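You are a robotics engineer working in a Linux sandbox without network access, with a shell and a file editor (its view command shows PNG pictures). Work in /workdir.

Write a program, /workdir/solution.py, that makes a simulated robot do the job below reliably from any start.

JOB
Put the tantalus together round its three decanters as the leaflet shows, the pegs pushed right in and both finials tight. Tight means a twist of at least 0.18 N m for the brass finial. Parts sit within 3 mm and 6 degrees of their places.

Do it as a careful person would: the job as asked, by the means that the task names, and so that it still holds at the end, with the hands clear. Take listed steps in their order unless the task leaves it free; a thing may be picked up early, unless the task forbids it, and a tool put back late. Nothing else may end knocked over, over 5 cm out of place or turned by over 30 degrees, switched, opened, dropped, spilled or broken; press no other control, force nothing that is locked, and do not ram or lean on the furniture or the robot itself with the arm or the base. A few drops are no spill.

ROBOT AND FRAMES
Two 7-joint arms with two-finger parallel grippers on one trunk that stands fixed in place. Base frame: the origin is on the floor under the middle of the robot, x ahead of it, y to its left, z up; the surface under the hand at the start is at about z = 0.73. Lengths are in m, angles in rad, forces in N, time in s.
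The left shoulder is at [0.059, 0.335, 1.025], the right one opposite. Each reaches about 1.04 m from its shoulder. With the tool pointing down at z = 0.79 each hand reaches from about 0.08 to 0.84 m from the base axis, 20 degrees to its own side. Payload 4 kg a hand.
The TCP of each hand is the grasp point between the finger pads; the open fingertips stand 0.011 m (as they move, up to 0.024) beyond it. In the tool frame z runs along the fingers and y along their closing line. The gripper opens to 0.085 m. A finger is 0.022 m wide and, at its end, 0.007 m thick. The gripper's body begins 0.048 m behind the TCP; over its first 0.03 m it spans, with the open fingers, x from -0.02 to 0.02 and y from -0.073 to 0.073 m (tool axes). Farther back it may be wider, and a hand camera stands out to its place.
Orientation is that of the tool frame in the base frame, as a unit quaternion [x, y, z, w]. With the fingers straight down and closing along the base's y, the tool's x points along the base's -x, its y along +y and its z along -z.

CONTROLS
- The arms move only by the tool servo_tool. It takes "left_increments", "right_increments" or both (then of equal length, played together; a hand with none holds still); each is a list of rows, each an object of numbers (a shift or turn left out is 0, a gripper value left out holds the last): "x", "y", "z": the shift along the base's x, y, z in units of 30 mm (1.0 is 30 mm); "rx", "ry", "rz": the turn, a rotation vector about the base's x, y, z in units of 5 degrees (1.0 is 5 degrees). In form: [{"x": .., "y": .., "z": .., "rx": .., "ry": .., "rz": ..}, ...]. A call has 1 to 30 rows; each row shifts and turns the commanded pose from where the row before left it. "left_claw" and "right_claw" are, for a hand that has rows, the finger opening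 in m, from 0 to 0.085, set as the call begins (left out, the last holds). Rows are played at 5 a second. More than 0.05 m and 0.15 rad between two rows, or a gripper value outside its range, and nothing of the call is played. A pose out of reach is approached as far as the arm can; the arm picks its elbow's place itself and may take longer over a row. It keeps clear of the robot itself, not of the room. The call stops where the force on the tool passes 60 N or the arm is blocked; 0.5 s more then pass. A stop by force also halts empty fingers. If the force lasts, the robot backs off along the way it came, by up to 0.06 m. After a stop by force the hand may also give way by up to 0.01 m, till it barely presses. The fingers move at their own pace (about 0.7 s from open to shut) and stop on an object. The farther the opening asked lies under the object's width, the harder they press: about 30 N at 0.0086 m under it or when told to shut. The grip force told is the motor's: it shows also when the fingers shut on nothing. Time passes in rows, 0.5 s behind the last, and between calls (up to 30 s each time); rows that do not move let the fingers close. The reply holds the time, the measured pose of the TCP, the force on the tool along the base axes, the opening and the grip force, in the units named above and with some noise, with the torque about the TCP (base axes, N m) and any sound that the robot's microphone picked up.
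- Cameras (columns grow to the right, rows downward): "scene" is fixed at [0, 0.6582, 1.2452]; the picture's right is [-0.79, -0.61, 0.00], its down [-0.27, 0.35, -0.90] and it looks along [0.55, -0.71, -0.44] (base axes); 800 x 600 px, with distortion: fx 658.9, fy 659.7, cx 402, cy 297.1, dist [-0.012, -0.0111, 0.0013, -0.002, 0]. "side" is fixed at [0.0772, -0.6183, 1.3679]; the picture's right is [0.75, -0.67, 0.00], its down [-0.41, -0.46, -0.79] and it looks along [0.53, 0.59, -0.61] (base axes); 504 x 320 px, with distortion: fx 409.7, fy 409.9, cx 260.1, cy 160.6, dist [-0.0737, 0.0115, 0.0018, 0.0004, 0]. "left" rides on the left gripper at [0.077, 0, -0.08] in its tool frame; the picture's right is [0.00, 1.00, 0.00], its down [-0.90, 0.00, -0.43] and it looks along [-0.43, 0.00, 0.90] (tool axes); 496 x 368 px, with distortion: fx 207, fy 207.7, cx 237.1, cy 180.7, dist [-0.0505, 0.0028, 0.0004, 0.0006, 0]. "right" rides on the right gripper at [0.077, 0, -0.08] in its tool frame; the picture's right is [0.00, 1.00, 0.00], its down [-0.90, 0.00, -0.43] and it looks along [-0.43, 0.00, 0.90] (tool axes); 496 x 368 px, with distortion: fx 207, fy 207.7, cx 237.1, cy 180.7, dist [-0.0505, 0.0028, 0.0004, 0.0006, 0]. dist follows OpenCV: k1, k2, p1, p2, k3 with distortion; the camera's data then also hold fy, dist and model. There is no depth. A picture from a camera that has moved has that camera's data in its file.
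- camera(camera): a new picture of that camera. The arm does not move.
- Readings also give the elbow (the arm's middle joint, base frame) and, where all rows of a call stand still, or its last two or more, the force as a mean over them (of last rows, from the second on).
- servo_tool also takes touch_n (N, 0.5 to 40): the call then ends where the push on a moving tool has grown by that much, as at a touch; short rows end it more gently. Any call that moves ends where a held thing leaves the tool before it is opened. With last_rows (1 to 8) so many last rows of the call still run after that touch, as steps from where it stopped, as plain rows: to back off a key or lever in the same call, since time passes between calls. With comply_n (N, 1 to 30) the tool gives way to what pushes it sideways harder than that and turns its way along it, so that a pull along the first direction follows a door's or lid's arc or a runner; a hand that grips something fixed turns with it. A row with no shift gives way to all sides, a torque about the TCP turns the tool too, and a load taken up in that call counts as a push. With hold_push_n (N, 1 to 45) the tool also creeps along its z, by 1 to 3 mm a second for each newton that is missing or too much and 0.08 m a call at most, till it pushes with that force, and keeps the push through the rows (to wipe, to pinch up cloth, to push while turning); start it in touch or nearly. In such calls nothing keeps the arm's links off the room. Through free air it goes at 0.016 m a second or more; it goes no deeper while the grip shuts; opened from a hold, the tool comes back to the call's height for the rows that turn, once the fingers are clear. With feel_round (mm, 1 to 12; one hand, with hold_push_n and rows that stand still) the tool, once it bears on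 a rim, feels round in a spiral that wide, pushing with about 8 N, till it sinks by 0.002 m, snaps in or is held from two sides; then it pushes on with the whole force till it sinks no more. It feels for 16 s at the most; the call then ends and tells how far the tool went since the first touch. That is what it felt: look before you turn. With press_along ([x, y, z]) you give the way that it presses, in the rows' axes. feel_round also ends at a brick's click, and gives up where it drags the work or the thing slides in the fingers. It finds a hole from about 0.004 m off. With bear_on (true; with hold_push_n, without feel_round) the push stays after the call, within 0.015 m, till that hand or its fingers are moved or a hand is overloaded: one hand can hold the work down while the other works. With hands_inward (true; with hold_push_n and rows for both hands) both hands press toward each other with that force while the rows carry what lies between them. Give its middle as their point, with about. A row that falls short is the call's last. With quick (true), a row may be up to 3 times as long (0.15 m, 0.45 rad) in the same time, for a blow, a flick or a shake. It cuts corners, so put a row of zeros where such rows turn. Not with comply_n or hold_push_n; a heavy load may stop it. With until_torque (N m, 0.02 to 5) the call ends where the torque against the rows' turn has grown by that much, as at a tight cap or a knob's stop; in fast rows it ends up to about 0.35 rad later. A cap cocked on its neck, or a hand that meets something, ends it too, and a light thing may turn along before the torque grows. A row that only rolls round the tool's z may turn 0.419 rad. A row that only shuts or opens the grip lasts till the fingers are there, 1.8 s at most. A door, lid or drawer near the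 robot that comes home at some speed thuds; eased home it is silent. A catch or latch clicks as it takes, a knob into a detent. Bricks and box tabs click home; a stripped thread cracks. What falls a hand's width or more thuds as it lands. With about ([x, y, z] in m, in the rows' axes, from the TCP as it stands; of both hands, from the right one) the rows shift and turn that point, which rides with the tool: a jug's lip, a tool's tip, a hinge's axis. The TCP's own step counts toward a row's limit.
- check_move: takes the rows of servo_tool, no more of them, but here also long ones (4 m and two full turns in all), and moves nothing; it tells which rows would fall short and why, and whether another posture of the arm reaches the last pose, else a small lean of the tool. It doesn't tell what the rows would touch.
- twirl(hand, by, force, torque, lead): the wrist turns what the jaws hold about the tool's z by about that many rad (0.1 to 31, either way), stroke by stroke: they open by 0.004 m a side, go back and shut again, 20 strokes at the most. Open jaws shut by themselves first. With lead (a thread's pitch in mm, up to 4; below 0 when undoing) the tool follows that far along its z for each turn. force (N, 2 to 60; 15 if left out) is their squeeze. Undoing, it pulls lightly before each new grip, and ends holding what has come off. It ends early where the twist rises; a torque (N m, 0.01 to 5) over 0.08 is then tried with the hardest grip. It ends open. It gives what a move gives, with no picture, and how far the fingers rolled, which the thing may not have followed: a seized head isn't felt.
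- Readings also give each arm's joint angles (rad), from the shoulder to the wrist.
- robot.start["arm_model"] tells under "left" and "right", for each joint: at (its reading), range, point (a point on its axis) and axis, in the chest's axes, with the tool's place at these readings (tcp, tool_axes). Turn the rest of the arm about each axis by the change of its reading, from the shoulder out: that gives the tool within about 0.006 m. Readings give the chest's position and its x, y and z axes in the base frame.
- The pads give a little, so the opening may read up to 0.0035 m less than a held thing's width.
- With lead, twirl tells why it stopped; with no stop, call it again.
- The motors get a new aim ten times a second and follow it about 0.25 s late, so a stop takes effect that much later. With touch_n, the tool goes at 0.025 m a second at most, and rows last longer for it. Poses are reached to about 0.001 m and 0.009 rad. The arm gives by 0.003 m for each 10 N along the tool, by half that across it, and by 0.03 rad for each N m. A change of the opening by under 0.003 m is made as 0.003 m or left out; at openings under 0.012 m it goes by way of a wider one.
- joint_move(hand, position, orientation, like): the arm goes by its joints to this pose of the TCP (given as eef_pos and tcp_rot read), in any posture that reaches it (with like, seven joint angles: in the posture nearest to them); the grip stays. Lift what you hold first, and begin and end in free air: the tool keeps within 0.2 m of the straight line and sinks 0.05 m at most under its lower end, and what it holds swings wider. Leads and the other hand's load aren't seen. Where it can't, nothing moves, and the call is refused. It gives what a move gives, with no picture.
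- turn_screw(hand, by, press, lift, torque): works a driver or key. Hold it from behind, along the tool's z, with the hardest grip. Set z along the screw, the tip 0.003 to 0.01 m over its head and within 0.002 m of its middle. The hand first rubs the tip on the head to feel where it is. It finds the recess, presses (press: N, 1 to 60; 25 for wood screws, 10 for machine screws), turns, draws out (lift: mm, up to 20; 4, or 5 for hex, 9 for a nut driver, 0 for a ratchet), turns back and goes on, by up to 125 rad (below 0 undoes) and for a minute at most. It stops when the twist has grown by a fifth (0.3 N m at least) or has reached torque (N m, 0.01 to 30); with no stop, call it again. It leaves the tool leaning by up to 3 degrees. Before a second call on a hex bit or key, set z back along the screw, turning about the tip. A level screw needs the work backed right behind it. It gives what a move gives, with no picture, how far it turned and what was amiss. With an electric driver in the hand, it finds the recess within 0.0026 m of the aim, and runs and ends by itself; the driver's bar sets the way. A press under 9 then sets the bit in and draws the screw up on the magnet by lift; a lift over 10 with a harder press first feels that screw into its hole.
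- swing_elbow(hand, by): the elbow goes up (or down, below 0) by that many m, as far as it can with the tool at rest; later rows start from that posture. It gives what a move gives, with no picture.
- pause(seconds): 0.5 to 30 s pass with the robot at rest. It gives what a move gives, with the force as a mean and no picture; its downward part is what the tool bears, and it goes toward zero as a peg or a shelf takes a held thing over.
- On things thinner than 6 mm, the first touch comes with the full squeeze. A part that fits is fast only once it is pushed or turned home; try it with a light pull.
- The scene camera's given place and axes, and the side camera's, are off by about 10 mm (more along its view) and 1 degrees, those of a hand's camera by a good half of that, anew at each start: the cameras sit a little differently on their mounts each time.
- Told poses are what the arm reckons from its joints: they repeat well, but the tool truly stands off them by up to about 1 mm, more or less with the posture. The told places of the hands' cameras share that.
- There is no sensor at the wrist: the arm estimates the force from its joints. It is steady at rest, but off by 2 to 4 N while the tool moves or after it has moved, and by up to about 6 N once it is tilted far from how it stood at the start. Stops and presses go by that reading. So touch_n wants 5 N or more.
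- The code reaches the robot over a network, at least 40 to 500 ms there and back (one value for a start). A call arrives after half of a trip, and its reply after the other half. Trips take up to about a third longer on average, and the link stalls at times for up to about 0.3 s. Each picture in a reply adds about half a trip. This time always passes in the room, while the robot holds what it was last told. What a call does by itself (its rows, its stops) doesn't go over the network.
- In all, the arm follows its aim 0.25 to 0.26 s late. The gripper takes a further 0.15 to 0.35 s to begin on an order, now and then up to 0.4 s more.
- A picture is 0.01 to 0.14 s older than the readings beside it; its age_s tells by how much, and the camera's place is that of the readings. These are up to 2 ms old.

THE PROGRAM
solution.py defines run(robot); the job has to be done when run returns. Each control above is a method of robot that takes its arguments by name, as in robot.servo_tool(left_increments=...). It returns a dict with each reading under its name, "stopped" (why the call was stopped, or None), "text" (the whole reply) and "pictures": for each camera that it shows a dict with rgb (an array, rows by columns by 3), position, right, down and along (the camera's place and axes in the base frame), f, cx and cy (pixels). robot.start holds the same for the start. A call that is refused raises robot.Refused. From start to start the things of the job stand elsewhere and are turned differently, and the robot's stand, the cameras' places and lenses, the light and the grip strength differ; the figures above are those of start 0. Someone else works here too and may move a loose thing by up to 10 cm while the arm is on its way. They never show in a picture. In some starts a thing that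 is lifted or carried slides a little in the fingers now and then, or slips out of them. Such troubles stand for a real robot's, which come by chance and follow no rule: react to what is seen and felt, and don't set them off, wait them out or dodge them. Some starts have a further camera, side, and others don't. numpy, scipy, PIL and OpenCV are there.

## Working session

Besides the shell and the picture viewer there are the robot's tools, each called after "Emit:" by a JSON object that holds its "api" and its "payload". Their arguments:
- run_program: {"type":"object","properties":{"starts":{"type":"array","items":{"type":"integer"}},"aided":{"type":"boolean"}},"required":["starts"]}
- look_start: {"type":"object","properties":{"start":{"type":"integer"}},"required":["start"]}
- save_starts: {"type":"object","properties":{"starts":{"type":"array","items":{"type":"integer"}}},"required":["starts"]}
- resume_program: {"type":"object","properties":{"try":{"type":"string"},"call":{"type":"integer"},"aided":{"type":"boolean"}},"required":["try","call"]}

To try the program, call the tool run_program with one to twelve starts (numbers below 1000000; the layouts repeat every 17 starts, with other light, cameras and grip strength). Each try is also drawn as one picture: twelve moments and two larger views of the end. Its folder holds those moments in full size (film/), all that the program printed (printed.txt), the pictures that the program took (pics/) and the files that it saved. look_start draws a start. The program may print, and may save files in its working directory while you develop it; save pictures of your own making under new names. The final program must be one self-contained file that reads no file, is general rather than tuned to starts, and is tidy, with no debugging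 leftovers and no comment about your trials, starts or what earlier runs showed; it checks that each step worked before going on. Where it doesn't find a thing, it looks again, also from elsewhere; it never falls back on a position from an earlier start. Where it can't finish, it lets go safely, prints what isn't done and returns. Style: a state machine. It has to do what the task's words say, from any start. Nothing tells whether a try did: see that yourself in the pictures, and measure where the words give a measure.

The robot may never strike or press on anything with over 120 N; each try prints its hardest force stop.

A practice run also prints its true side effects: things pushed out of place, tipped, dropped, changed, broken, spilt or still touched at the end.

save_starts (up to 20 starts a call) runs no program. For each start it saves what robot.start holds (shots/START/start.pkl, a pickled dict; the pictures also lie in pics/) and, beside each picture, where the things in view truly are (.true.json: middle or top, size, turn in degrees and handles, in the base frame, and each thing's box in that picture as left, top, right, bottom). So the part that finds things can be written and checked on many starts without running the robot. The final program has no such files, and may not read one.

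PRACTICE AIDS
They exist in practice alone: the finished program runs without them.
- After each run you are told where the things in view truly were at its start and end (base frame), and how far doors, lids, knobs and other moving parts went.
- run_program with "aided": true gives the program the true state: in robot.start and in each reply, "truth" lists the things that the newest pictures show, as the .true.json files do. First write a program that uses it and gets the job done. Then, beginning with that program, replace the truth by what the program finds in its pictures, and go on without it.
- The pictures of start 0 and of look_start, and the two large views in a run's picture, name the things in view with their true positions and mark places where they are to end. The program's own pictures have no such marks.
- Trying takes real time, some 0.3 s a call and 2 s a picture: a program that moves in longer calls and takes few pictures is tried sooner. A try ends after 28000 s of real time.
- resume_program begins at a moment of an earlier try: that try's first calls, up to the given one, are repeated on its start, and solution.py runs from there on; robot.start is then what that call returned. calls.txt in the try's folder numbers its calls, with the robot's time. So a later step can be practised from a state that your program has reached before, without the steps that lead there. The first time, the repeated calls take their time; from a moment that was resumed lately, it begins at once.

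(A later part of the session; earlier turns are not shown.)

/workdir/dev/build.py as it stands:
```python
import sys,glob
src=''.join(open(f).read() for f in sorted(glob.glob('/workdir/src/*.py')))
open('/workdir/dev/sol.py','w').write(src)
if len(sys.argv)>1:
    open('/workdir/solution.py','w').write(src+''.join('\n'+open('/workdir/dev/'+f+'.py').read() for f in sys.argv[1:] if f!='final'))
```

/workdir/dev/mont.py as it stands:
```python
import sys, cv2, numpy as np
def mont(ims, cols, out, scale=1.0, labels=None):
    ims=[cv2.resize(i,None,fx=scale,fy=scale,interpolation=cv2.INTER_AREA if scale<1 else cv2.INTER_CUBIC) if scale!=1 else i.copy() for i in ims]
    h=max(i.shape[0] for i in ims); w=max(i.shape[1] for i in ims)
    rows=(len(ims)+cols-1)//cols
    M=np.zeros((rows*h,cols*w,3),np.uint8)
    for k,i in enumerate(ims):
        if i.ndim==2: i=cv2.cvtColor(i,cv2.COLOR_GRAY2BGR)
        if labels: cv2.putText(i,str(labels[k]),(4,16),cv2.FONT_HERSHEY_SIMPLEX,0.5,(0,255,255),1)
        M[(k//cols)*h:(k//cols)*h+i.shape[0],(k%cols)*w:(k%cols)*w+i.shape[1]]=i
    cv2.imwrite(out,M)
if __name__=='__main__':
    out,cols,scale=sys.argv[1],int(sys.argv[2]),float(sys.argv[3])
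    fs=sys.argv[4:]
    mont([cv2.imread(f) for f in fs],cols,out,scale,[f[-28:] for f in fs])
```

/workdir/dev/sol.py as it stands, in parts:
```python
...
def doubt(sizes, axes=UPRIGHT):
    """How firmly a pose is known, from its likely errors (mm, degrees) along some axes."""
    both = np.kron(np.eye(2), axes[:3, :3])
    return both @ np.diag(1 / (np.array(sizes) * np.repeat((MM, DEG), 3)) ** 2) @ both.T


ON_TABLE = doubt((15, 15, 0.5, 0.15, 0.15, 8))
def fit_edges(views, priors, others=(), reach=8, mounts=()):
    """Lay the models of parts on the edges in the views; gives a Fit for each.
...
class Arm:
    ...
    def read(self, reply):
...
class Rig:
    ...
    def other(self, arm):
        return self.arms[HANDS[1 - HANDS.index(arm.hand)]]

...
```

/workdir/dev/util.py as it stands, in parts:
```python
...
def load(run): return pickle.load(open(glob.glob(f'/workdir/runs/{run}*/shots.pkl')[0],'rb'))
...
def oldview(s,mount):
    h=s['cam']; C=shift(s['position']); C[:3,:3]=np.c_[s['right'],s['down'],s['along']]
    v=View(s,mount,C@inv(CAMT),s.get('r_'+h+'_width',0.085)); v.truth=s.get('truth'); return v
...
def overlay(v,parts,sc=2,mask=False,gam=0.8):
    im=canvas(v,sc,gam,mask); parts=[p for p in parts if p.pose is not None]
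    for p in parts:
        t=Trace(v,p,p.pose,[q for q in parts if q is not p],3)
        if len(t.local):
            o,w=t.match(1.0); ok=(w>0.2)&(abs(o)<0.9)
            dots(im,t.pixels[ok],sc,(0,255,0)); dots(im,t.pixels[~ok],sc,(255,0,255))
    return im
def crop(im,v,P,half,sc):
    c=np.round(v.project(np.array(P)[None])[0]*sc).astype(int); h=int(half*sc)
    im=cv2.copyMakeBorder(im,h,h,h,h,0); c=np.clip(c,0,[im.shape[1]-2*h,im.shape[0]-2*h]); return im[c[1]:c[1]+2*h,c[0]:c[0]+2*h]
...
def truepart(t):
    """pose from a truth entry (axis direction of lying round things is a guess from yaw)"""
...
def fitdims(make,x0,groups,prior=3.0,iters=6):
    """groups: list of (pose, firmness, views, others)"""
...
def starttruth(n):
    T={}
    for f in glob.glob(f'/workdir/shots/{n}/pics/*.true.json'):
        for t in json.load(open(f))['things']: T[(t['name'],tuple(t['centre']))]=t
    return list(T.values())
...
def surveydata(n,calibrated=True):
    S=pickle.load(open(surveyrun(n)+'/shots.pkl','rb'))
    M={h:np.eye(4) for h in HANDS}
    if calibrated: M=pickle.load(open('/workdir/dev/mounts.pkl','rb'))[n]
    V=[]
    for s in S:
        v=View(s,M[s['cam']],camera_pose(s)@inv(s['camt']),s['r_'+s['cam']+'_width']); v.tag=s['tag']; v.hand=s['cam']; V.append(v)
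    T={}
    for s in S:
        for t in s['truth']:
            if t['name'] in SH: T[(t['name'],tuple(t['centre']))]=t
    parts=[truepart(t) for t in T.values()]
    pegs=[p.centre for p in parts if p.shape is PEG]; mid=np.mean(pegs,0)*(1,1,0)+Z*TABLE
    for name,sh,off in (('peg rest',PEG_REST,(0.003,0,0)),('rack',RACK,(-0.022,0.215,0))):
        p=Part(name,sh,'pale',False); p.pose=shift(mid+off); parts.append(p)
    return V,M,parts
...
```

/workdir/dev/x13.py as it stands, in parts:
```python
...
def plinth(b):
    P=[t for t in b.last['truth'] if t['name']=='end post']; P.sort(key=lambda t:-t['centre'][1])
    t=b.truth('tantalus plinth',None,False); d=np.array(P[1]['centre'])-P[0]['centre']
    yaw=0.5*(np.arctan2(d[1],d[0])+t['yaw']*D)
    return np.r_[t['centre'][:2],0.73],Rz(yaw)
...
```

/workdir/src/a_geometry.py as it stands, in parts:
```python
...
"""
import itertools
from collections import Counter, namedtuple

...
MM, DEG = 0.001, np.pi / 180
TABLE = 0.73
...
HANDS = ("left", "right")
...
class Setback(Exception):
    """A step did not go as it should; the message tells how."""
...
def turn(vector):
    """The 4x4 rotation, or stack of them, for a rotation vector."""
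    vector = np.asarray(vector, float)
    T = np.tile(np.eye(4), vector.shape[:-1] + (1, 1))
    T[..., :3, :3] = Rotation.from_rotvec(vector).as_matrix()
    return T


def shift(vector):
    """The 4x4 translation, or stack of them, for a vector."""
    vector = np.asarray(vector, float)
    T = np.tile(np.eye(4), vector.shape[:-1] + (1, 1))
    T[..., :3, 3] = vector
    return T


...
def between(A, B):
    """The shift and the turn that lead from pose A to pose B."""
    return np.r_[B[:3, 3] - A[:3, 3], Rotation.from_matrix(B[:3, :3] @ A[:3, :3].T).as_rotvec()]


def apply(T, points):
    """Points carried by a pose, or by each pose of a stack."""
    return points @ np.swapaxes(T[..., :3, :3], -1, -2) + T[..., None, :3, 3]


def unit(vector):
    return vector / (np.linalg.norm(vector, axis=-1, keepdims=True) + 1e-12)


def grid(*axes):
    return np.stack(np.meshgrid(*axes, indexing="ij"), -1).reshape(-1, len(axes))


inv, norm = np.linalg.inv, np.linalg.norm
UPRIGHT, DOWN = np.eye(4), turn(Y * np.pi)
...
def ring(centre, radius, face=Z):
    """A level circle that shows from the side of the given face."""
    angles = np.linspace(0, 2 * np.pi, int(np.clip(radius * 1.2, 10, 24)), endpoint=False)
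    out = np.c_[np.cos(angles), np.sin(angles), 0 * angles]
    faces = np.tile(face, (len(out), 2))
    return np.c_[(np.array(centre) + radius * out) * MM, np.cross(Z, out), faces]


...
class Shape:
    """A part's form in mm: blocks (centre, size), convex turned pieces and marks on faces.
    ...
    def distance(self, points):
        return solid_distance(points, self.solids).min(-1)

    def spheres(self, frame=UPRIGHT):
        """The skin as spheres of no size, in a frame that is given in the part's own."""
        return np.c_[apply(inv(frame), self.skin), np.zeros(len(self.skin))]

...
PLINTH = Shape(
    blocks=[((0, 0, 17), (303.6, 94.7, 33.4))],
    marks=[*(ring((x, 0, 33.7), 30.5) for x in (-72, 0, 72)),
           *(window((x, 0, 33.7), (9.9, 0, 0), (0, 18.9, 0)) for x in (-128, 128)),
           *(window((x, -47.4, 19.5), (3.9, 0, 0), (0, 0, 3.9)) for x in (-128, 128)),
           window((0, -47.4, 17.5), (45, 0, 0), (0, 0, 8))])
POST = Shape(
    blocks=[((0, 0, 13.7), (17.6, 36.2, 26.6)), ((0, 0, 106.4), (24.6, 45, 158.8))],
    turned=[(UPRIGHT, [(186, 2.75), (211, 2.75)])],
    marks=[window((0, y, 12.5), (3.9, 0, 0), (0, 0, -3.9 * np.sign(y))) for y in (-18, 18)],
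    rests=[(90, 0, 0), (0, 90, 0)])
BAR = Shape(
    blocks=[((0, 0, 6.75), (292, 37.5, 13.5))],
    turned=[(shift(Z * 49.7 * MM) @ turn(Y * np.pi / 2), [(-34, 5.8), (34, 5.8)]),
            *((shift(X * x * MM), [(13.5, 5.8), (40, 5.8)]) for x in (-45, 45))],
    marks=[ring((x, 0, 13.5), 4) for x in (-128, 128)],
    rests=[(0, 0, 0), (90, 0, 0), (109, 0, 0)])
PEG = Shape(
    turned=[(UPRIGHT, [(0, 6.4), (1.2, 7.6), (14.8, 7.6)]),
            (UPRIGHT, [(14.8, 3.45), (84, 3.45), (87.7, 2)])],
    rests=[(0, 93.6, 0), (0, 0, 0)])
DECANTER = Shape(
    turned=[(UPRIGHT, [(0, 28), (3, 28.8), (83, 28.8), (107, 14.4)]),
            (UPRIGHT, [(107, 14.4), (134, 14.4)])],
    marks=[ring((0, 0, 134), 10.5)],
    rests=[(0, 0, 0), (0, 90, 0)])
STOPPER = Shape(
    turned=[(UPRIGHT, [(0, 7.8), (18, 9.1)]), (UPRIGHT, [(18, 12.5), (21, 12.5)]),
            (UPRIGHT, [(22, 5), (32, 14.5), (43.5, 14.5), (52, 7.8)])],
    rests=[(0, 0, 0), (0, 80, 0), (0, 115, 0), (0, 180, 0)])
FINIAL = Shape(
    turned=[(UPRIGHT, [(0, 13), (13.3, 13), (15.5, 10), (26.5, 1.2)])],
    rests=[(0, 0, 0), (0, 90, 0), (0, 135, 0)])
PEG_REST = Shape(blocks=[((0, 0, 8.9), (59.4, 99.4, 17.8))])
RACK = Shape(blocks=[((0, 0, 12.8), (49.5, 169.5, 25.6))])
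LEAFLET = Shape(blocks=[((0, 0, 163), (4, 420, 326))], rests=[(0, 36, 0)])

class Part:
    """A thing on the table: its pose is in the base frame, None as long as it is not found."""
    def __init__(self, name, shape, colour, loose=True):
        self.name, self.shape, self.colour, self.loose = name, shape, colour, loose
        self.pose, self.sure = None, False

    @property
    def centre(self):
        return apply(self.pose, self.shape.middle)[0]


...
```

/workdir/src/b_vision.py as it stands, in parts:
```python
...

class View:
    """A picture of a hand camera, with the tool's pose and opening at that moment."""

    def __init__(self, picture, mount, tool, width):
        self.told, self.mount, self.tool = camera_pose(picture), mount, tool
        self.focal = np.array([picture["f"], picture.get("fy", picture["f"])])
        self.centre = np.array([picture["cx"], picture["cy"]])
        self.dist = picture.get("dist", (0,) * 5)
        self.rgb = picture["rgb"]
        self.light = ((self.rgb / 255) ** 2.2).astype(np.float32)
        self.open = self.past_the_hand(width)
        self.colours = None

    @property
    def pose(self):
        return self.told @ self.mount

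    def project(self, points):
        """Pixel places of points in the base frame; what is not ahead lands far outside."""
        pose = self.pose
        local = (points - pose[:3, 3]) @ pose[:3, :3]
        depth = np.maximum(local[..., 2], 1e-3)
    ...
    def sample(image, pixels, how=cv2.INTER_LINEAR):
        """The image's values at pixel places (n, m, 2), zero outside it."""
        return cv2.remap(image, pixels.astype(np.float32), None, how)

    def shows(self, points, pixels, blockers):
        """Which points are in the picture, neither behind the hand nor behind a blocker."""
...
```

View /workdir/view/a.png

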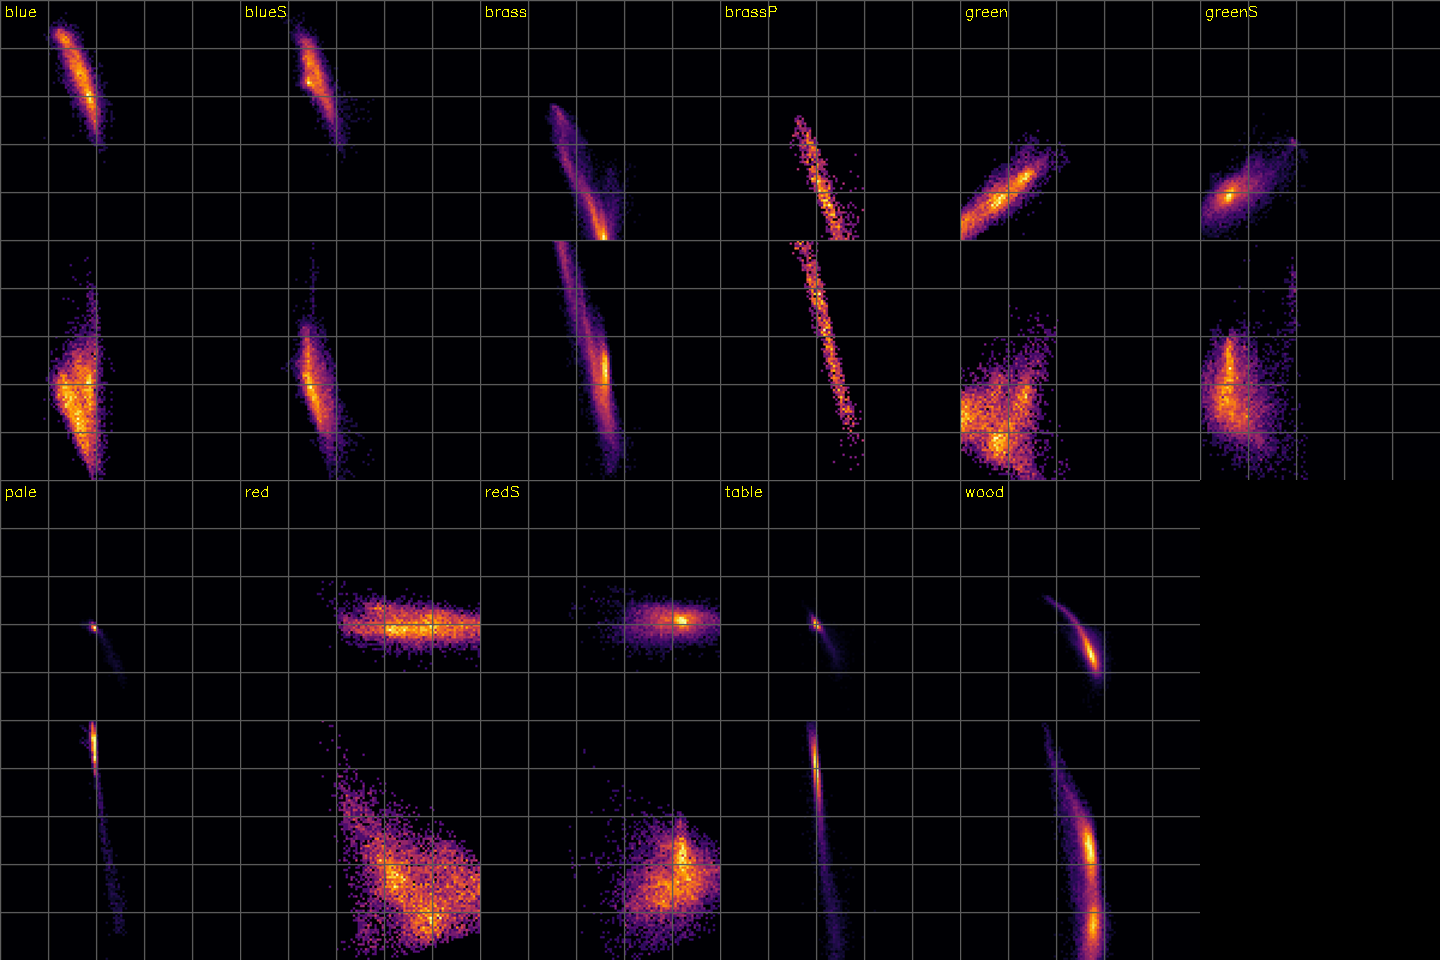

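```bash
cd /workdir && python3 - <<'E'
p='src/b_vision.py'; s=open(p).read()
s=s.replace('''class View:
''','''COLOURS = ("wood", "brass", "red", "green", "blue", "paper", "cloth", "table", "seam")


def ramp(x, off, on):
    return np.clip((x - off) / (on - off), 0, 1)


def colour_maps(light):
    """How much each pixel looks like each of COLOURS, given its light relative to the table's.

    A seam is an edge between two faces of pale wood. The last map tells how far a pixel
    can be trusted: not where it is black or glaring.
    """
    r, g, b = np.moveaxis(np.log(cv2.GaussianBlur(light, (0, 0), 0.6) + 0.012), -1, 0)
    level, red, blue = (r + g + b) / 3, r - g, b - g
    warm, yellow = red + 0.1 * level.clip(max=0), 0.17 * level.clip(max=0) - blue
    table = ramp(abs(warm), 0.25, 0.15) * ramp(abs(yellow), 0.4, 0.25)
    slope = np.hypot(*np.gradient(level))
    maps = [ramp(warm, 0.15, 0.3) * ramp(red, 1.25, 1) * ramp(blue, -1.3, -1) * ramp(blue, 0.3, 0.1),
            ramp(yellow - 0.6 * red.clip(0), 0.15, 0.45) * ramp(red, -0.35, -0.15),
            ramp(red, 0.95, 1.3) * ramp(blue, 0.55, 0.35),
            ramp(red, -0.35, -0.7) * ramp(blue, -0.15, -0.45),
            ramp(blue, 0.45, 0.85) * ramp(level, -0.6, -1) * ramp(red, 0.4, 0.2),
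            ramp(blue, 0.2, 0.4) * ramp(level, -1.6, -1.1) * ramp(red, 0, -0.15),
            ramp(red, 0.6, 0.9) * ramp(blue, 0.1, 0.3),
            table,
            cv2.dilate(ramp(slope, 0.03, 0.15) * cv2.erode(table, np.ones((3, 3))), np.ones((2, 2))),
            ramp(level, -4, -3.3) * ramp(level, 1, 0.6).clip(0.2)]
    return np.dstack(maps)


class View:
''',1)
s=s.replace('''        self.colours = None

''','''        self.colours = None

    def sort_colours(self, table_light):
        """Keep the colour maps, each weighted by the last, which is the trust in a pixel."""
        maps = colour_maps(self.light / table_light)
        maps[..., -1] *= self.open
        maps[..., :-1] *= maps[..., -1:]
        self.colours = (maps * 255).astype(np.uint8)

''')
s=s.replace('''        self.rgb = picture["rgb"]
        self.light = ((self.rgb / 255) ** 2.2).astype(np.float32)
''','''        self.rgb = picture["rgb"]
        self.light = ((self.rgb / 255) ** 2.2).astype(np.float32)
''')
open(p,'w').write(s)
E
cat > src/c_search.py <<'E'


# ---------------------------------------------------------------- finding the parts

def table_light(views):
    """The colour of the lit table top, which fills most of the space ahead of the robot."""
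    points = grid(np.arange(0.5, 0.7, 0.01), np.arange(-0.5, 0.2, 0.01), [TABLE])
    found = []
    for view in views:
        pixels = view.project(points)
        found.append(view.sample(view.light, pixels[None])[0][view.shows(points, pixels, [])])
    found = np.vstack(found)
    return np.median(found[found[:, 1] > np.median(found[:, 1])], axis=0)


class Volume:
    """Cells over the table, each with how far the views agree that it shows each colour."""

    CORNER, CELL = np.array([0.1, -0.9, TABLE]), np.array([5, 5, 8]) * MM
    COUNT = (220, 300, 19)

    def __init__(self, views):
        floor = self.CORNER + self.CELL * grid(*map(np.arange, self.COUNT[:2]), [0])
        self.floor = floor.reshape(*self.COUNT[:2], 3)
        self.cells = np.zeros((len(COLOURS), *self.COUNT), np.float16)
        for k in range(self.COUNT[2]):
            layer = self.floor + Z * k * self.CELL[2]
            total = sum(view.sample(view.colours, view.project(layer), cv2.INTER_NEAREST) / np.float32(255)
                        for view in views)
            self.cells[..., k] = np.moveaxis(total[..., :-1] / (total[..., -1:] + 0.3), -1, 0)

    def table_top(self):
        """The corners of the table top, as far as it was seen."""
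        bare = (self.cells[COLOURS.index("table"), :, :, 0] > 0.6).astype(np.uint8)
        bare = cv2.morphologyEx(bare, cv2.MORPH_OPEN, np.ones((5, 5)))
        _, labels, stats, _ = cv2.connectedComponentsWithStats(cv2.dilate(bare, np.ones((9, 9))))
        if len(stats) < 2:
            raise Setback("the table is not in view")
        top = (labels == 1 + stats[1:, 4].argmax()) & (bare > 0)
        return cv2.convexHull(self.floor[top][:, :2].astype(np.float32))[:, 0]

    def take_out(self, part):
        """Empty the cells that a known part accounts for."""
        near = np.nonzero(norm(self.floor[..., :2] - part.centre[:2], axis=-1) < norm(part.shape.half) + 0.01)
        points = self.floor[near][:, None] + np.outer(np.arange(self.COUNT[2]) * self.CELL[2], Z)
        free = part.shape.distance(apply(inv(part.pose), points)) > 4 * MM
        colour = self.cells[COLOURS.index(part.colour)]
        colour[near] = colour[near] * free

    def candidates(self, part, ground):
        """Poses in which the part fills cells of its colour and leaves those round it empty.

        ground tells for places (n, 3) at what height a thing would lie, NaN where it can't.
        """
        cells = self.cells[COLOURS.index(part.colour)].astype(np.float32)
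        strides = np.array(cells.strides) // cells.itemsize
        found = []
        for number, rest in enumerate(part.shape.rests):
            inside, around = (apply(rest, points) for points in part.shape.probes(part.colour == "seam"))
            inside, around = (p[(p[:, 2] > 0) & (p[:, 2] < 0.14)] for p in (inside, around))
            blurred = cv2.blur(cells.max(-1), (3, 3))
            reach = int(norm(inside[:, :2], axis=1).min() / self.CELL[0]) * 2 + 1
            places = np.argwhere(cv2.dilate(blurred, np.ones((reach, reach))) > 0.25)
            heights = ground(self.floor[tuple(places.T)])
            places, heights = places[heights >= 0], heights[heights >= 0]
            starts = np.c_[places, np.round(heights / self.CELL[2])].astype(int) @ strides
            length = norm(inside[:, :2], axis=1).max()
            count = 1 if part.shape.round and abs(rest[2, 2]) > 0.99 else int(np.clip(length / 2 / MM, 16, 72))
            for heading in turn(np.outer(np.arange(count) * 2 * np.pi / count, Z)) if len(starts) else ():
                a, b = (np.round(apply(heading, p) / self.CELL).astype(int) @ strides for p in (inside, around))
                best = np.argsort(-cells.take(starts[:, None] + a[::4], mode="clip").mean(1))[:600]
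                filled, spilt = (cells.take(starts[best, None] + o, mode="clip").mean(1) for o in (a, b))
                for k in np.argsort(spilt - filled)[:40]:
                    place = self.floor[tuple(places[best[k]])] + Z * heights[best[k]]
                    found.append((filled[k] - spilt[k] - 0.02 * (number > 0), number,
                                  shift(place) @ heading @ rest))
        chosen = []
        for score, number, pose in sorted(found, key=lambda entry: -entry[0]):
            middle = apply(pose, part.shape.middle)[0]
            if score > 0.1 and not any(
                    n == number and norm(apply(p, part.shape.middle)[0] - middle) < 0.03
                    and p[:3, 2] @ pose[:3, 2] > 0 for _, n, p in chosen):
                chosen.append((score, number, pose))
        return chosen[:6]
E
python3 - <<'E'
p='/workdir/src/a_geometry.py'; s=open(p).read()
s=s.replace('''    def spheres(self, frame''','''    def probes(self, by_seams=False):
        """Points that lie within the part, or on its upper edges, and points just clear of those."""
        points = np.random.default_rng(0).uniform(self.low - 0.015, self.high + 0.015, (20000, 3))
        gap = self.distance(points)
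        around = points[(gap > 5 * MM) & (gap < 13 * MM)][:200]
        if by_seams:
            top = self.fixed_edges[self.fixed_edges[:, 2] > self.high[2] - MM, :3]
            return top, np.vstack([top * (0.6, 0.8, 1), top * (1.5, 1.25, 1)])
        return points[gap < -min(3 * MM, self.half.min() / 4)][:160], around

    def spheres(self, frame''')
s=s.replace('''LEAFLET =''','''CLOTH = Shape(turned=[(UPRIGHT, [(0, 90), (40, 85), (75, 45)])])
LEAFLET =''')
open(p,'w').write(s)
E
cd dev && cat >> util.py <<'E'
def colourviews(V):
    for h in HANDS:
        ref=table_light([v for v in V if v.hand==h and v.tag=='survey'])
        for v in V:
            if v.hand==h: v.sort_colours(ref)
PAL=np.array([(30,70,130),(0,220,255),(0,0,255),(0,255,0),(255,80,0),(255,255,255),(255,0,255),(70,70,70),(200,200,0)],float)
def paint(c): return np.clip(c[...,:9].astype(float)@PAL,0,255).astype(np.uint8)
E
cat > t9.py <<'E'
from util import *
ims=[]
for n in (7,15,8):
    V,M,parts=surveydata(n,False); t=time.time(); colourviews(V); print(time.time()-t)
    W=[v for v in V if v.tag=='survey']; t=time.time(); vol=Volume(W); print(time.time()-t)
    top=vol.table_top(); print(top.min(0),top.max(0))
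    ims+= [paint(V[1].colours/255),paint(V[11].colours/255),cv2.resize(paint(np.moveaxis(vol.cells[...,2],0,-1))[::-1,::-1],(496,368))]
mont(ims,3,'../view/a.png')
E
python3 t9.py
```

```text
0.27761173248291016
0.7255053520202637
[ 0.2 -0.9] [1.02 0.56]
0.21577978134155273
0.8772354125976562
[ 0.19 -0.9 ] [1.02 0.54]
0.23728561401367188
0.8118085861206055
[ 0.31 -0.9 ] [1.09 0.39]
```

View /workdir/view/a.png

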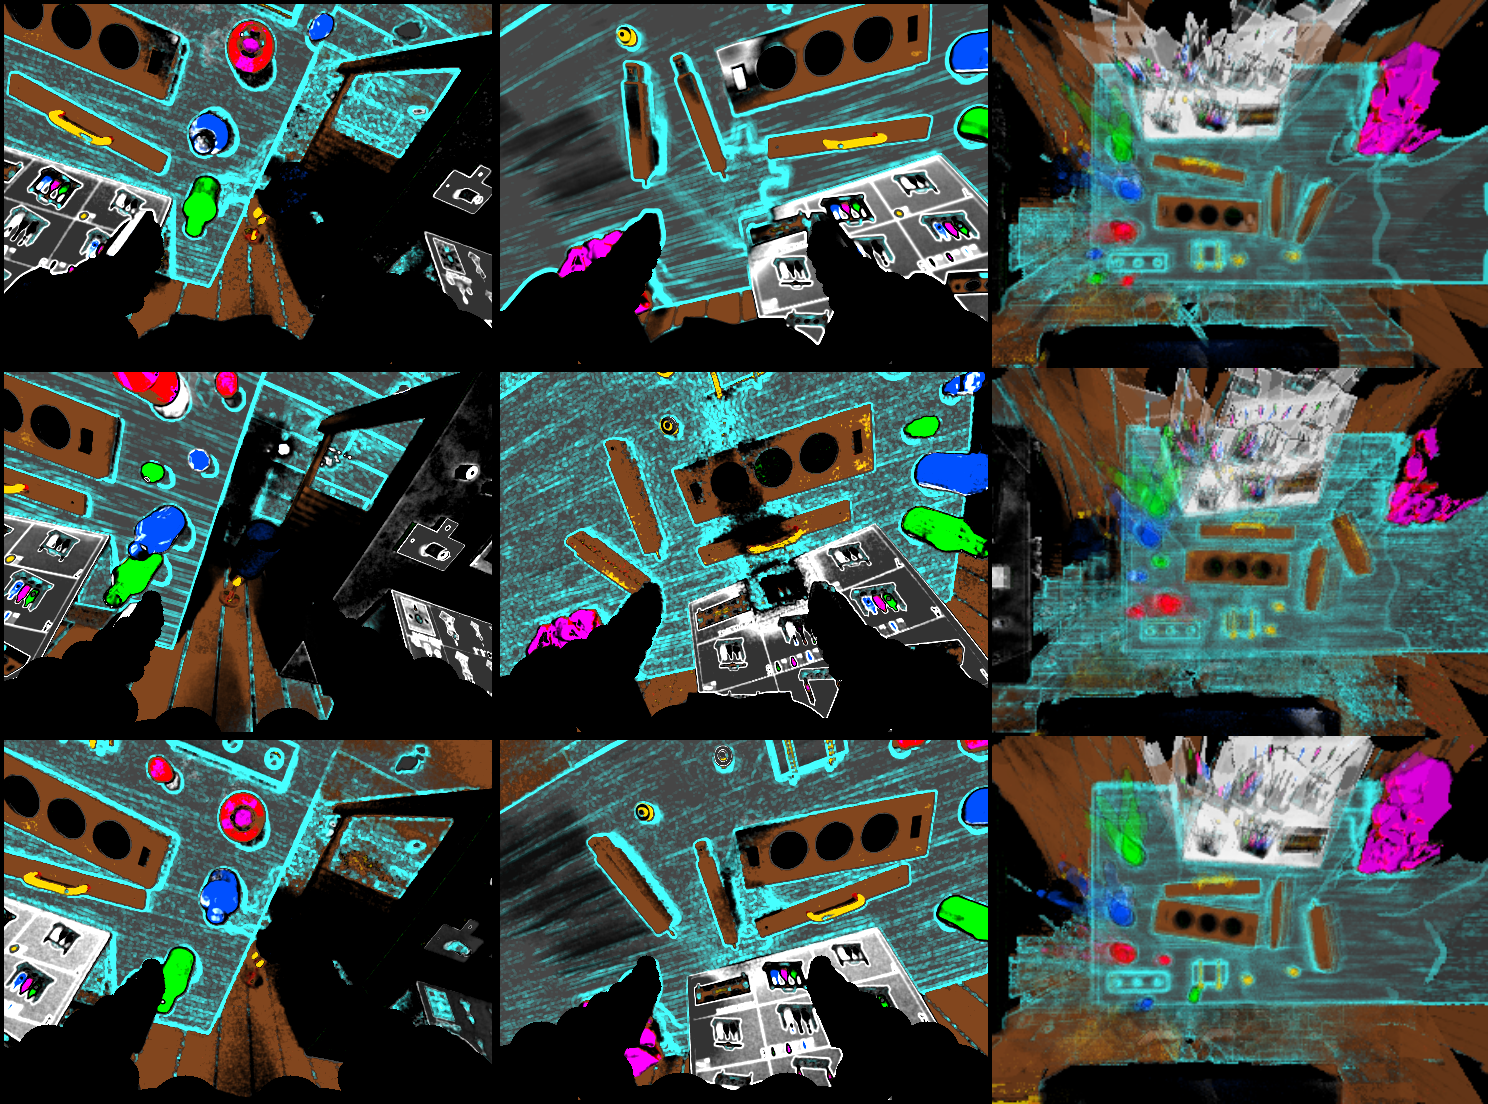

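```bash
cd /workdir && python3 - <<'E'
p='src/b_vision.py'; s=open(p).read()
s=s.replace("(0, 0), 0.6) + 0.012","(0, 0), 0.7) + 0.012")
s=s.replace('''            table,
            cv2.dilate(ramp(slope, 0.03, 0.15) * cv2.erode(table, np.ones((3, 3))), np.ones((2, 2))),
''','''            table * ramp(level, -1.4, -0.9),
            ramp(slope, 0.04, 0.2) * cv2.erode(table * ramp(level, -2.6, -2), np.ones((5, 5))),
''')
open(p,'w').write(s)
p='src/a_geometry.py'; s=open(p).read()
s=s.replace("import itertools\n","import functools\nimport itertools\n").replace("    def probes(self","    @functools.cache\n    def probes(self")
s=s.replace("RACK = Shape(blocks=[((0, 0, 12.8), (49.5, 169.5, 25.6))])","RACK = Shape(blocks=[((0, 0, 12.8), (49.5, 169.5, 25.6))],\n             marks=[ring((0, y, 25.6), 10) for y in (-55, 0, 55)])")
s=s.replace('''        self.pose, self.sure = None, False
''','''        self.pose, self.sure, self.slot = None, False, None
''')
open(p,'w').write(s)
E
cat >> src/c_search.py <<'E'


def agreement(part, pose, views, others):
    """How much of what the views show of a part, taken to be at a pose, has its colour."""
    points = apply(pose, part.shape.probes(part.colour == "seam")[0])
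    blockers = [(other.shape.solids, other.pose, 2 * MM) for other in others]
    total = np.zeros(len(COLOURS) + 1)
    for view in views:
        pixels = view.project(points)
        seen = view.shows(points, pixels, blockers)
        total += view.sample(view.colours, pixels[None], cv2.INTER_NEAREST)[0][seen].sum(0) / 255
    return total[COLOURS.index(part.colour)] / (total[-1] + 2)


def lying(shape, pose):
    """A pose turned about the part's axis so that its y is level, where that changes nothing."""
    if not shape.round:
        return pose
    level = np.cross(Z, pose[:3, 2]) if abs(pose[2, 2]) < 0.99 else Y - pose[:3, 2] * pose[1, 2]
    result = pose.copy()
    result[:3, :2] = np.c_[np.cross(unit(level), pose[:3, 2]), unit(level)]
    return result


def at_rest(shape, pose):
    """The nearest pose in which the shape rests on the table."""
    pose = lying(shape, pose)
    rests = [rest @ spin for rest in shape.rests for spin in (UPRIGHT, turn(Z * np.pi))]
    rest = max(rests, key=lambda T: T[2, :3] @ pose[2, :3])
    level = pose[:3, :3] @ rest[:3, :3].T
    heading = np.arctan2(level[1, 0] - level[0, 1], level[0, 0] + level[1, 1])
    return shift([*apply(pose, shape.middle)[0, :2], TABLE]) @ turn(Z * heading) @ rest


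ORDER = ("green", "red", "blue")
PROPPED = doubt((15, 15, 4, 4, 4, 8))


class World:
    """What is known of the table and of the things on it."""

    def __init__(self):
        self.plinth, self.bar = Part("plinth", PLINTH, "wood"), Part("bar", BAR, "wood")
        self.posts = [Part("post", POST, "wood") for _ in range(2)]
        self.pegs = [Part("peg", PEG, "brass") for _ in range(2)]
        self.finials = [Part("finial", FINIAL, "brass") for _ in range(2)]
        self.decanters = [Part(f"{colour} decanter", DECANTER, colour) for colour in ORDER]
        self.stoppers = [Part(f"{colour} stopper", STOPPER, colour) for colour in ORDER]
        self.fixtures = [Part("leaflet", LEAFLET, "paper"), Part("cloth", CLOTH, "cloth"),
                         Part("rack", RACK, "seam"), Part("peg rest", PEG_REST, "seam")]
        self.pieces = [self.bar, *self.posts, *self.decanters, *self.stoppers, *self.finials, *self.pegs]
        self.parts = [self.plinth, *self.fixtures, *self.pieces]
        self.table = None

    def around(self, *left_out):
        """The things whose place is known, but for some."""
        return [part for part in self.parts if part.sure and part not in left_out]

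    def inside_table(self, points):
        """How far points lie within the rim of the table top."""
        along = unit(np.roll(self.table, -1, 0) - self.table)
        offsets = points[..., None, :2] - self.table
        return (along[:, 0] * offsets[..., 1] - along[:, 1] * offsets[..., 0]).min(-1)

    def ground(self, places):
        """The height over the table at which a thing would lie at places, or -1 for nowhere."""
        heights = np.where(self.inside_table(places) > 0, 0.0, -1)
        for part in self.around():
            over = part.shape.distance(apply(inv(part.pose), places + 5 * MM * Z)) < 0
            flat = part.shape in (PLINTH, RACK, PEG_REST)
            heights[over] = part.shape.high[2] if flat else -1
        return heights

    def put(self, part, pose):
        """Note a part's pose; what is fitted to the plinth goes with it."""
        for rider in self.pieces if part is self.plinth else ():
            if rider.slot:
                rider.pose = pose @ inv(part.pose) @ rider.pose
        part.pose, part.sure = pose, True

    def refit(self, part, views, reach=8, firmness=None, mounts=()):
        """Fit a part from its present pose on; gives the pose and how well it matches, up to 1."""
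        others = self.around(part)
        resting = firmness is None and abs(between(at_rest(part.shape, part.pose), part.pose)[2]) < MM
        firmness = ON_TABLE if resting else PROPPED if firmness is None else firmness
        fit = fit_edges(views, {part: firmness}, others, reach, mounts)[0]
        pose = at_rest(part.shape, fit.pose) if resting else lying(part.shape, fit.pose)
        return pose, np.sqrt(fit.share * agreement(part, pose, views, others))

    def search(self, wanted, views, volume):
        """Look for parts all over the table; those that are found become sure."""
        for part in self.around():
            volume.take_out(part)
        for part in wanted:
            last, found = part.pose, []
            for score, part.pose in volume.candidates(part, self.ground):
                pose, quality = self.refit(part, views)
                found.append((quality * score ** 0.5, quality, pose))
            part.pose = last
            DEBUG(part, found)
            _, quality, pose = max(found, key=lambda entry: entry[0], default=(0, 0, None))
            if quality > 0.3:
                self.put(part, pose)
                volume.take_out(part)
E
python3 - <<'E'
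p='/workdir/src/c_search.py'; s=open(p).read()
s=s.replace("        return chosen[:6]","        return [(score, pose) for score, _, pose in chosen[:5] if score > 0.6 * chosen[0][0]]")
open(p,'w').write(s)
E
cd dev && cat >> util.py <<'E'
import sol
def poseerr(p,pose,truth):
    L=[q for q in truth if q.shape is p.shape and (q.colour==p.colour or p.colour=='seam')]
    if not L: return 'no truth '+str(apply(pose,p.shape.middle)[0].round(3)),0
    c=apply(pose,p.shape.middle)[0]; q=min(L,key=lambda q:norm(q.centre-c))
    a=np.arccos(np.clip(q.pose[:3,2]@pose[:3,2],-1,1))/DEG
    if not p.shape.round: a=max(a,np.arccos(min(1,abs(q.pose[:3,0]@pose[:3,0])))/DEG)
    return f'{((c-q.centre)/MM).round(1)} {a:.1f}',max(norm(c-q.centre)/MM,a)
E
cat > t10.py <<'E'
from util import *
verbose=len(sys.argv)>1
for n in map(int,sys.argv[1:]) if verbose else range(17):
    V,M,truth=surveydata(n,False); colourviews(V); t=time.time(); out=[]
    def DEBUG(p,found):
        found=sorted(found,key=lambda e:-e[0]); E=[poseerr(p,e[2],truth) for e in found]
        if verbose or not found or E[0][1]>2.5 or found[0][1]<0.5: print('   ',p.name,*[f'| {e[0]:.2f} q{e[1]:.2f} {x[0]}' for e,x in list(zip(found,E))[:3]])
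    sol.DEBUG=DEBUG
    w=World(); W=[v for v in V if v.tag=='survey']; vol=Volume(W); w.table=vol.table_top()
    c=vol.candidates(w.plinth,w.ground); pose=c[0][1]
    w.plinth.pose=pose if pose[0,1]>0 else pose@turn(Z*np.pi)
    for reach,views in ((12,W),(6,V)):
        pose,q=w.refit(w.plinth,views,reach,mounts=list(M.values())); w.put(w.plinth,pose)
    print(n,'table',w.table.min(0),w.table.max(0),'plinth',round(c[0][0],2),round(q,2),poseerr(w.plinth,pose,truth)[0],round(time.time()-t,1))
    w.search(w.parts[1:],V,Volume(V)); print('    t',round(time.time()-t,1))
E
python3 t10.py 0 8
```

```text
0 table [ 0.28 -0.9 ] [0.99 0.35] plinth 0.28 0.34 [175.4 -30.9  -0.3] 2.5 2.2
    leaflet | 0.17 q0.44 [-110.9   12.4   35.7] 73.6 | 0.17 q0.44 [-75.8 -28.5  32. ] 74.0 | 0.16 q0.42 [-36.5 -26.3   0. ] 76.2
    cloth | 0.31 q0.55 no truth [ 0.85 -0.67  0.77] | 0.25 q0.48 no truth [ 0.82 -0.67  0.77] | 0.24 q0.48 no truth [ 0.88 -0.65  0.77]
    rack | 0.21 q0.47 [0.6 0.1 0. ] 0.0 | 0.12 q0.33 [ 0.8 36.5  0. ] 0.2
    peg rest | 0.30 q0.54 [0.1 0.8 0. ] 0.2 | 0.03 q0.08 [ -55.9 -603.9    0. ] 1.5 | 0.03 q0.07 [ -55.7 -654.6    0. ] 0.5
    bar | 0.28 q0.41 [-135.7   34.5   -9. ] 90.0 | 0.28 q0.40 [-93.2  14.9 -14.7] 109.0 | 0.26 q0.37 [-88.   10.6  -9. ] 90.0
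    post | 0.57 q0.79 [-0.5  1.2 -0.5] 0.3 | 0.47 q0.69 [ 0.1  1.2 -0.5] 179.7 | 0.43 q0.66 [-2.1  1.7 -0.5] 0.6
    post | 0.43 q0.66 [-2.1  1.7 -0.5] 0.6 | 0.27 q0.44 [ 61.3 204.6  33.3] 86.3 | 0.27 q0.43 [ 18.1 299.8  -0.5] 92.9
    green decanter | 0.43 q0.64 [-0.9 -2.   0. ] 0.0 | 0.30 q0.48 [-10.6  -9.6 -38.2] 90.0 | 0.23 q0.42 [-31.2 -27.1 -38.2] 90.0
    red decanter | 0.50 q0.68 [0.5 0.  0. ] 0.0 | 0.31 q0.50 [-14.6  44.1 -38.2] 90.0 | 0.28 q0.46 [  4.6  24.2 -38.2] 90.0
    blue decanter | 0.45 q0.62 [-0.5 -1.3  0. ] 0.0 | 0.25 q0.40 [ -6.4 -11.8 -38.2] 90.0 | 0.24 q0.39 [ 25.6  18.5 -38.2] 90.0
    green stopper | 0.56 q0.69 [1.5 0.2 0. ] 0.0 | 0.43 q0.55 [0.3 2.2 0. ] 180.0 | 0.32 q0.50 [ 0.1 -1.9 -5.5] 115.0
    red stopper | 0.62 q0.73 [-0.5  0.2  0. ] 0.0 | 0.42 q0.54 [1.9 1.2 0. ] 180.0 | 0.35 q0.51 [-6.3 10.  -5.5] 115.0
    blue stopper | 0.60 q0.70 [0.2 0.9 0. ] 0.0 | 0.49 q0.60 [-2.   3.3  0. ] 180.0 | 0.36 q0.53 [-10.8  12.1 -12.3] 80.0
    finial | 0.63 q0.73 [-1.   0.5  0.2] 0.0 | 0.58 q0.67 [-4.2  2.7  0. ] 90.0 | 0.58 q0.67 [-0.7  4.9 -2.8] 135.0
    finial | 0.55 q0.67 [-0.8  0.8  0.2] 0.0 | 0.55 q0.68 [ 5.2 -2.5  0. ] 90.0 | 0.53 q0.66 [-1.9  4.4  0. ] 90.0
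    peg | 0.49 q0.71 [-0.3  1.4 -1.1] 2.0 | 0.46 q0.66 [ 0.2  1.3 -1.8] 1.0 | 0.41 q0.60 [291.8   4.2  28. ] 91.1
    peg | 0.46 q0.66 [ 0.2  1.3 -1.8] 1.0 | 0.41 q0.60 [291.8   4.2  28. ] 91.1 | 0.40 q0.59 [291.5  11.   28.4] 91.1
    t 32.4
8 table [ 0.39 -0.9 ] [1.07 0.29] plinth 0.33 0.56 [-10.  -71.7  -0.3] 0.4 1.5
    leaflet | 0.26 q0.49 [-182.8  -11.5    0. ] 72.0 | 0.22 q0.50 [137.6 108.1   0. ] 40.7 | 0.18 q0.43 [-138.9   34.1    0. ] 73.8
    cloth | 0.27 q0.66 no truth [ 0.98 -0.69  0.77] | 0.23 q0.57 no truth [ 0.89 -0.65  0.77] | 0.23 q0.47 no truth [ 0.85 -0.6   0.77]
    rack | 0.41 q0.69 [0.7 0.2 0. ] 0.1 | 0.21 q0.44 [ 0.7 29.9  0. ] 0.2 | 0.21 q0.45 [  0.7 -39.    0. ] 0.0
    peg rest | 0.44 q0.69 [0.4 0.1 0. ] 0.0
    bar | 0.65 q0.85 [0.8 0.2 0. ] 0.2 | 0.46 q0.65 [-0.8 34.6  0. ] 0.2 | 0.44 q0.63 [  2.6 -34.4   0. ] 0.2
    post | 0.68 q0.93 [ 0.7  0.1 -0.5] 0.5 | 0.53 q0.79 [-22.5  -3.9  -0.5] 179.4 | 0.38 q0.57 [-19.9  -7.2 -10.7] 179.3
    post | 0.13 q0.18 [ 5.4 -9.2 -0.5] 2.8 | 0.09 q0.13 [-20.5 -17.   -0.5] 175.6 | 0.00 q0.00 [-17.1 -22.9 -10.7] 179.9
    green decanter | 0.66 q0.88 [ 0.4 -0.3  0. ] 0.0 | 0.36 q0.56 [ 36.8  24.8 -38.2] 90.0 | 0.34 q0.57 [ 41.5  -6.3 -38.2] 90.0
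    red decanter | 0.52 q0.76 [ 0.9 -0.4  0. ] 0.0 | 0.29 q0.51 [ -2.   38.5 -38.2] 90.0 | 0.27 q0.48 [ 1.5 20.5  0. ] 0.0
    blue decanter | 0.64 q0.85 [ 0.9 -0.5  0. ] 0.0 | 0.33 q0.55 [ 15.2  35.4 -38.2] 90.0 | 0.29 q0.46 [ 38.4  13.9 -38.2] 90.0
    green stopper | 0.81 q0.92 [-0.1 -0.2 -0.5] 113.4 | 0.50 q0.64 [ 1.  -1.5 -7.3] 137.5 | 0.41 q0.52 [-2.5  1.1 -7.3] 56.4
    red stopper | 0.72 q0.84 [ 0.2 -0.4  0. ] 0.0 | 0.46 q0.57 [ 1.3 -1.1  0. ] 180.0
    blue stopper | 0.68 q0.82 [ 0.8 -0.   0. ] 0.0 | 0.49 q0.60 [2.1 0.7 0. ] 180.0 | 0.36 q0.51 [-4.7  6.8 -5.5] 115.0
    finial | 0.72 q0.82 [1.2 0.6 0.2] 0.0 | 0.69 q0.79 [-1.9  3.5 -2.8] 135.0 | 0.69 q0.78 [5.  4.4 0. ] 90.0
    finial | 0.62 q0.75 [ 3.1 -1.1  0. ] 90.0 | 0.61 q0.75 [-3.6  1.2 -2.8] 135.0 | 0.59 q0.73 [ 4.2  0.7 -2.8] 135.0
    peg | 0.54 q0.74 [ 1.4 -0.3  0.4] 1.0 | 0.54 q0.74 [ 1.5 -0.1  1.3] 1.0 | 0.32 q0.53 [-28.2   2.6 -10. ] 168.1
    peg | 0.54 q0.74 [ 1.5 -0.1  1.3] 1.0 | 0.32 q0.53 [-28.2   2.6 -10. ] 168.1 | 0.21 q0.34 [-35.8   4.1  27.8] 90.0
    t 28.3
```

```bash
cd /workdir/dev && cat > t11.py <<'E'
from util import *
ML,MR=pickle.load(open('mounts.pkl','rb'))[0].values()
ims=[]
S3=load('003'); S5=load('005'); S12=load('012')
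for s,M in ((S3[19],ML),(S3[20],ML),(S5[0],MR),(S5[1],MR),(S5[2],MR),(S5[3],MR),(S12[3],MR),(S12[4],MR),(S12[5],MR),(S5[5],MR)):
    v=oldview(s,M); L=[truepart(t) for t in (s.get('truth') or starttruth(0)) if t['name']=='brass finial']; p=min(L,key=lambda p:norm(p.centre-v.tool[:3,3]))
    ims.append(crop(overlay(v,[p],4),v,p.centre,38,4))
mont(ims,5,'../view/a.png')
E
python3 t11.py
```

```text
(no output)
```

View /workdir/view/a.png

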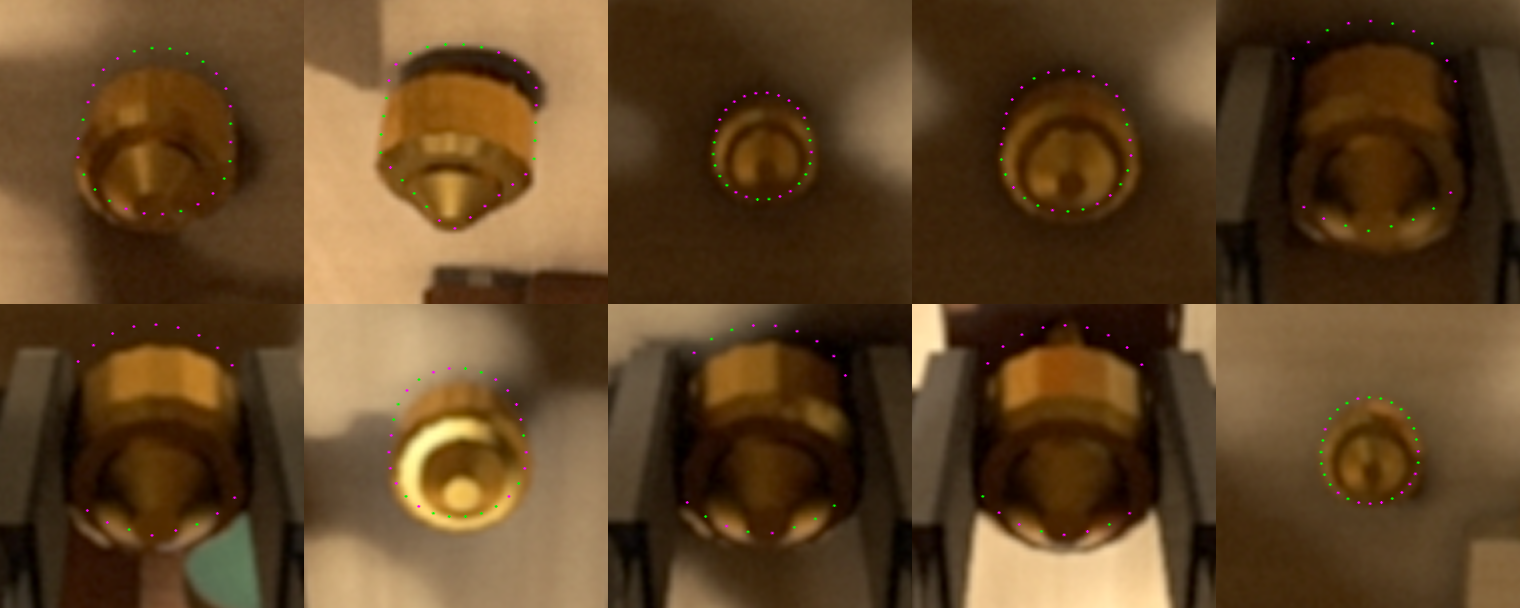

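```bash
cd /workdir/dev && cat > t11.py <<'E'
from util import *
ML,MR=pickle.load(open('mounts.pkl','rb'))[0].values()
ims=[]
S3=load('003'); S5=load('005'); S12=load('012'); G=[]
for s,M in ((S3[19],ML),(S3[20],ML),(S5[0],MR),(S5[1],MR),(S5[2],MR),(S5[3],MR),(S12[3],MR),(S12[4],MR),(S12[5],MR),(S5[5],MR)):
    v=oldview(s,M); L=[truepart(t) for t in (s.get('truth') or starttruth(0)) if t['name']=='brass finial']; p=min(L,key=lambda p:norm(p.centre-v.tool[:3,3]))
    G.append((p.pose,doubt((.5,.5,.3,.15,.15,.5)),[v],[]))
def fin(x):
    r0,z0,r,z1,r2,z2,r3,r4,top=x
    return Shape(turned=[(UPRIGHT,[(0,r0),(z0,r),(z1,r),(z2,r2)]),(UPRIGHT,[(z2,r3),(top,r4)])],marks=[ring((0,0,z2),r3)])
x,P=fitdims(fin,[10,3.5,13,16,11,18,8,2,26.5],G,1.5)
for g,pose in zip(G,P):
    p=Part('f',fin(x),'b'); p.pose=pose; v=g[2][0]; ims.append(crop(overlay(v,[p],4),v,p.centre,38,4))
mont(ims,5,'../view/a.png')
E
python3 t11.py
```

```text
x [10.8  6.2 13.  17.3 11.4 18.9  7.9  3.7 26.4] sd [0.1 0.3 0.1 0.3 0.3 0.2 0.1 0.5 0.4] n 343 inl 0.63
   moved [ 0.5  0.5  0.1 -0.   0.   0. ]
   moved [-0.1  0.5 -0.1 -0.   0.  -0. ]
   moved [ 0.4  0.7  0.  -0.  -0.   0. ]
   moved [ 0.4  0.8  0.2 -0.   0.  -0. ]
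   moved [ 0.6  0.6  0.1 -0.  -0.  -0. ]
   moved [ 0.5  0.1  0.  -0.   0.  -0. ]
   moved [ 0.4 -0.  -0.   0.   0.   0. ]
   moved [ 0.4 -0.4  0.   0.  -0.  -0. ]
   moved [ 0.1 -0.2 -0.1  0.  -0.  -0. ]
   moved [-0.1  0.5  0.  -0.   0.  -0. ]
```

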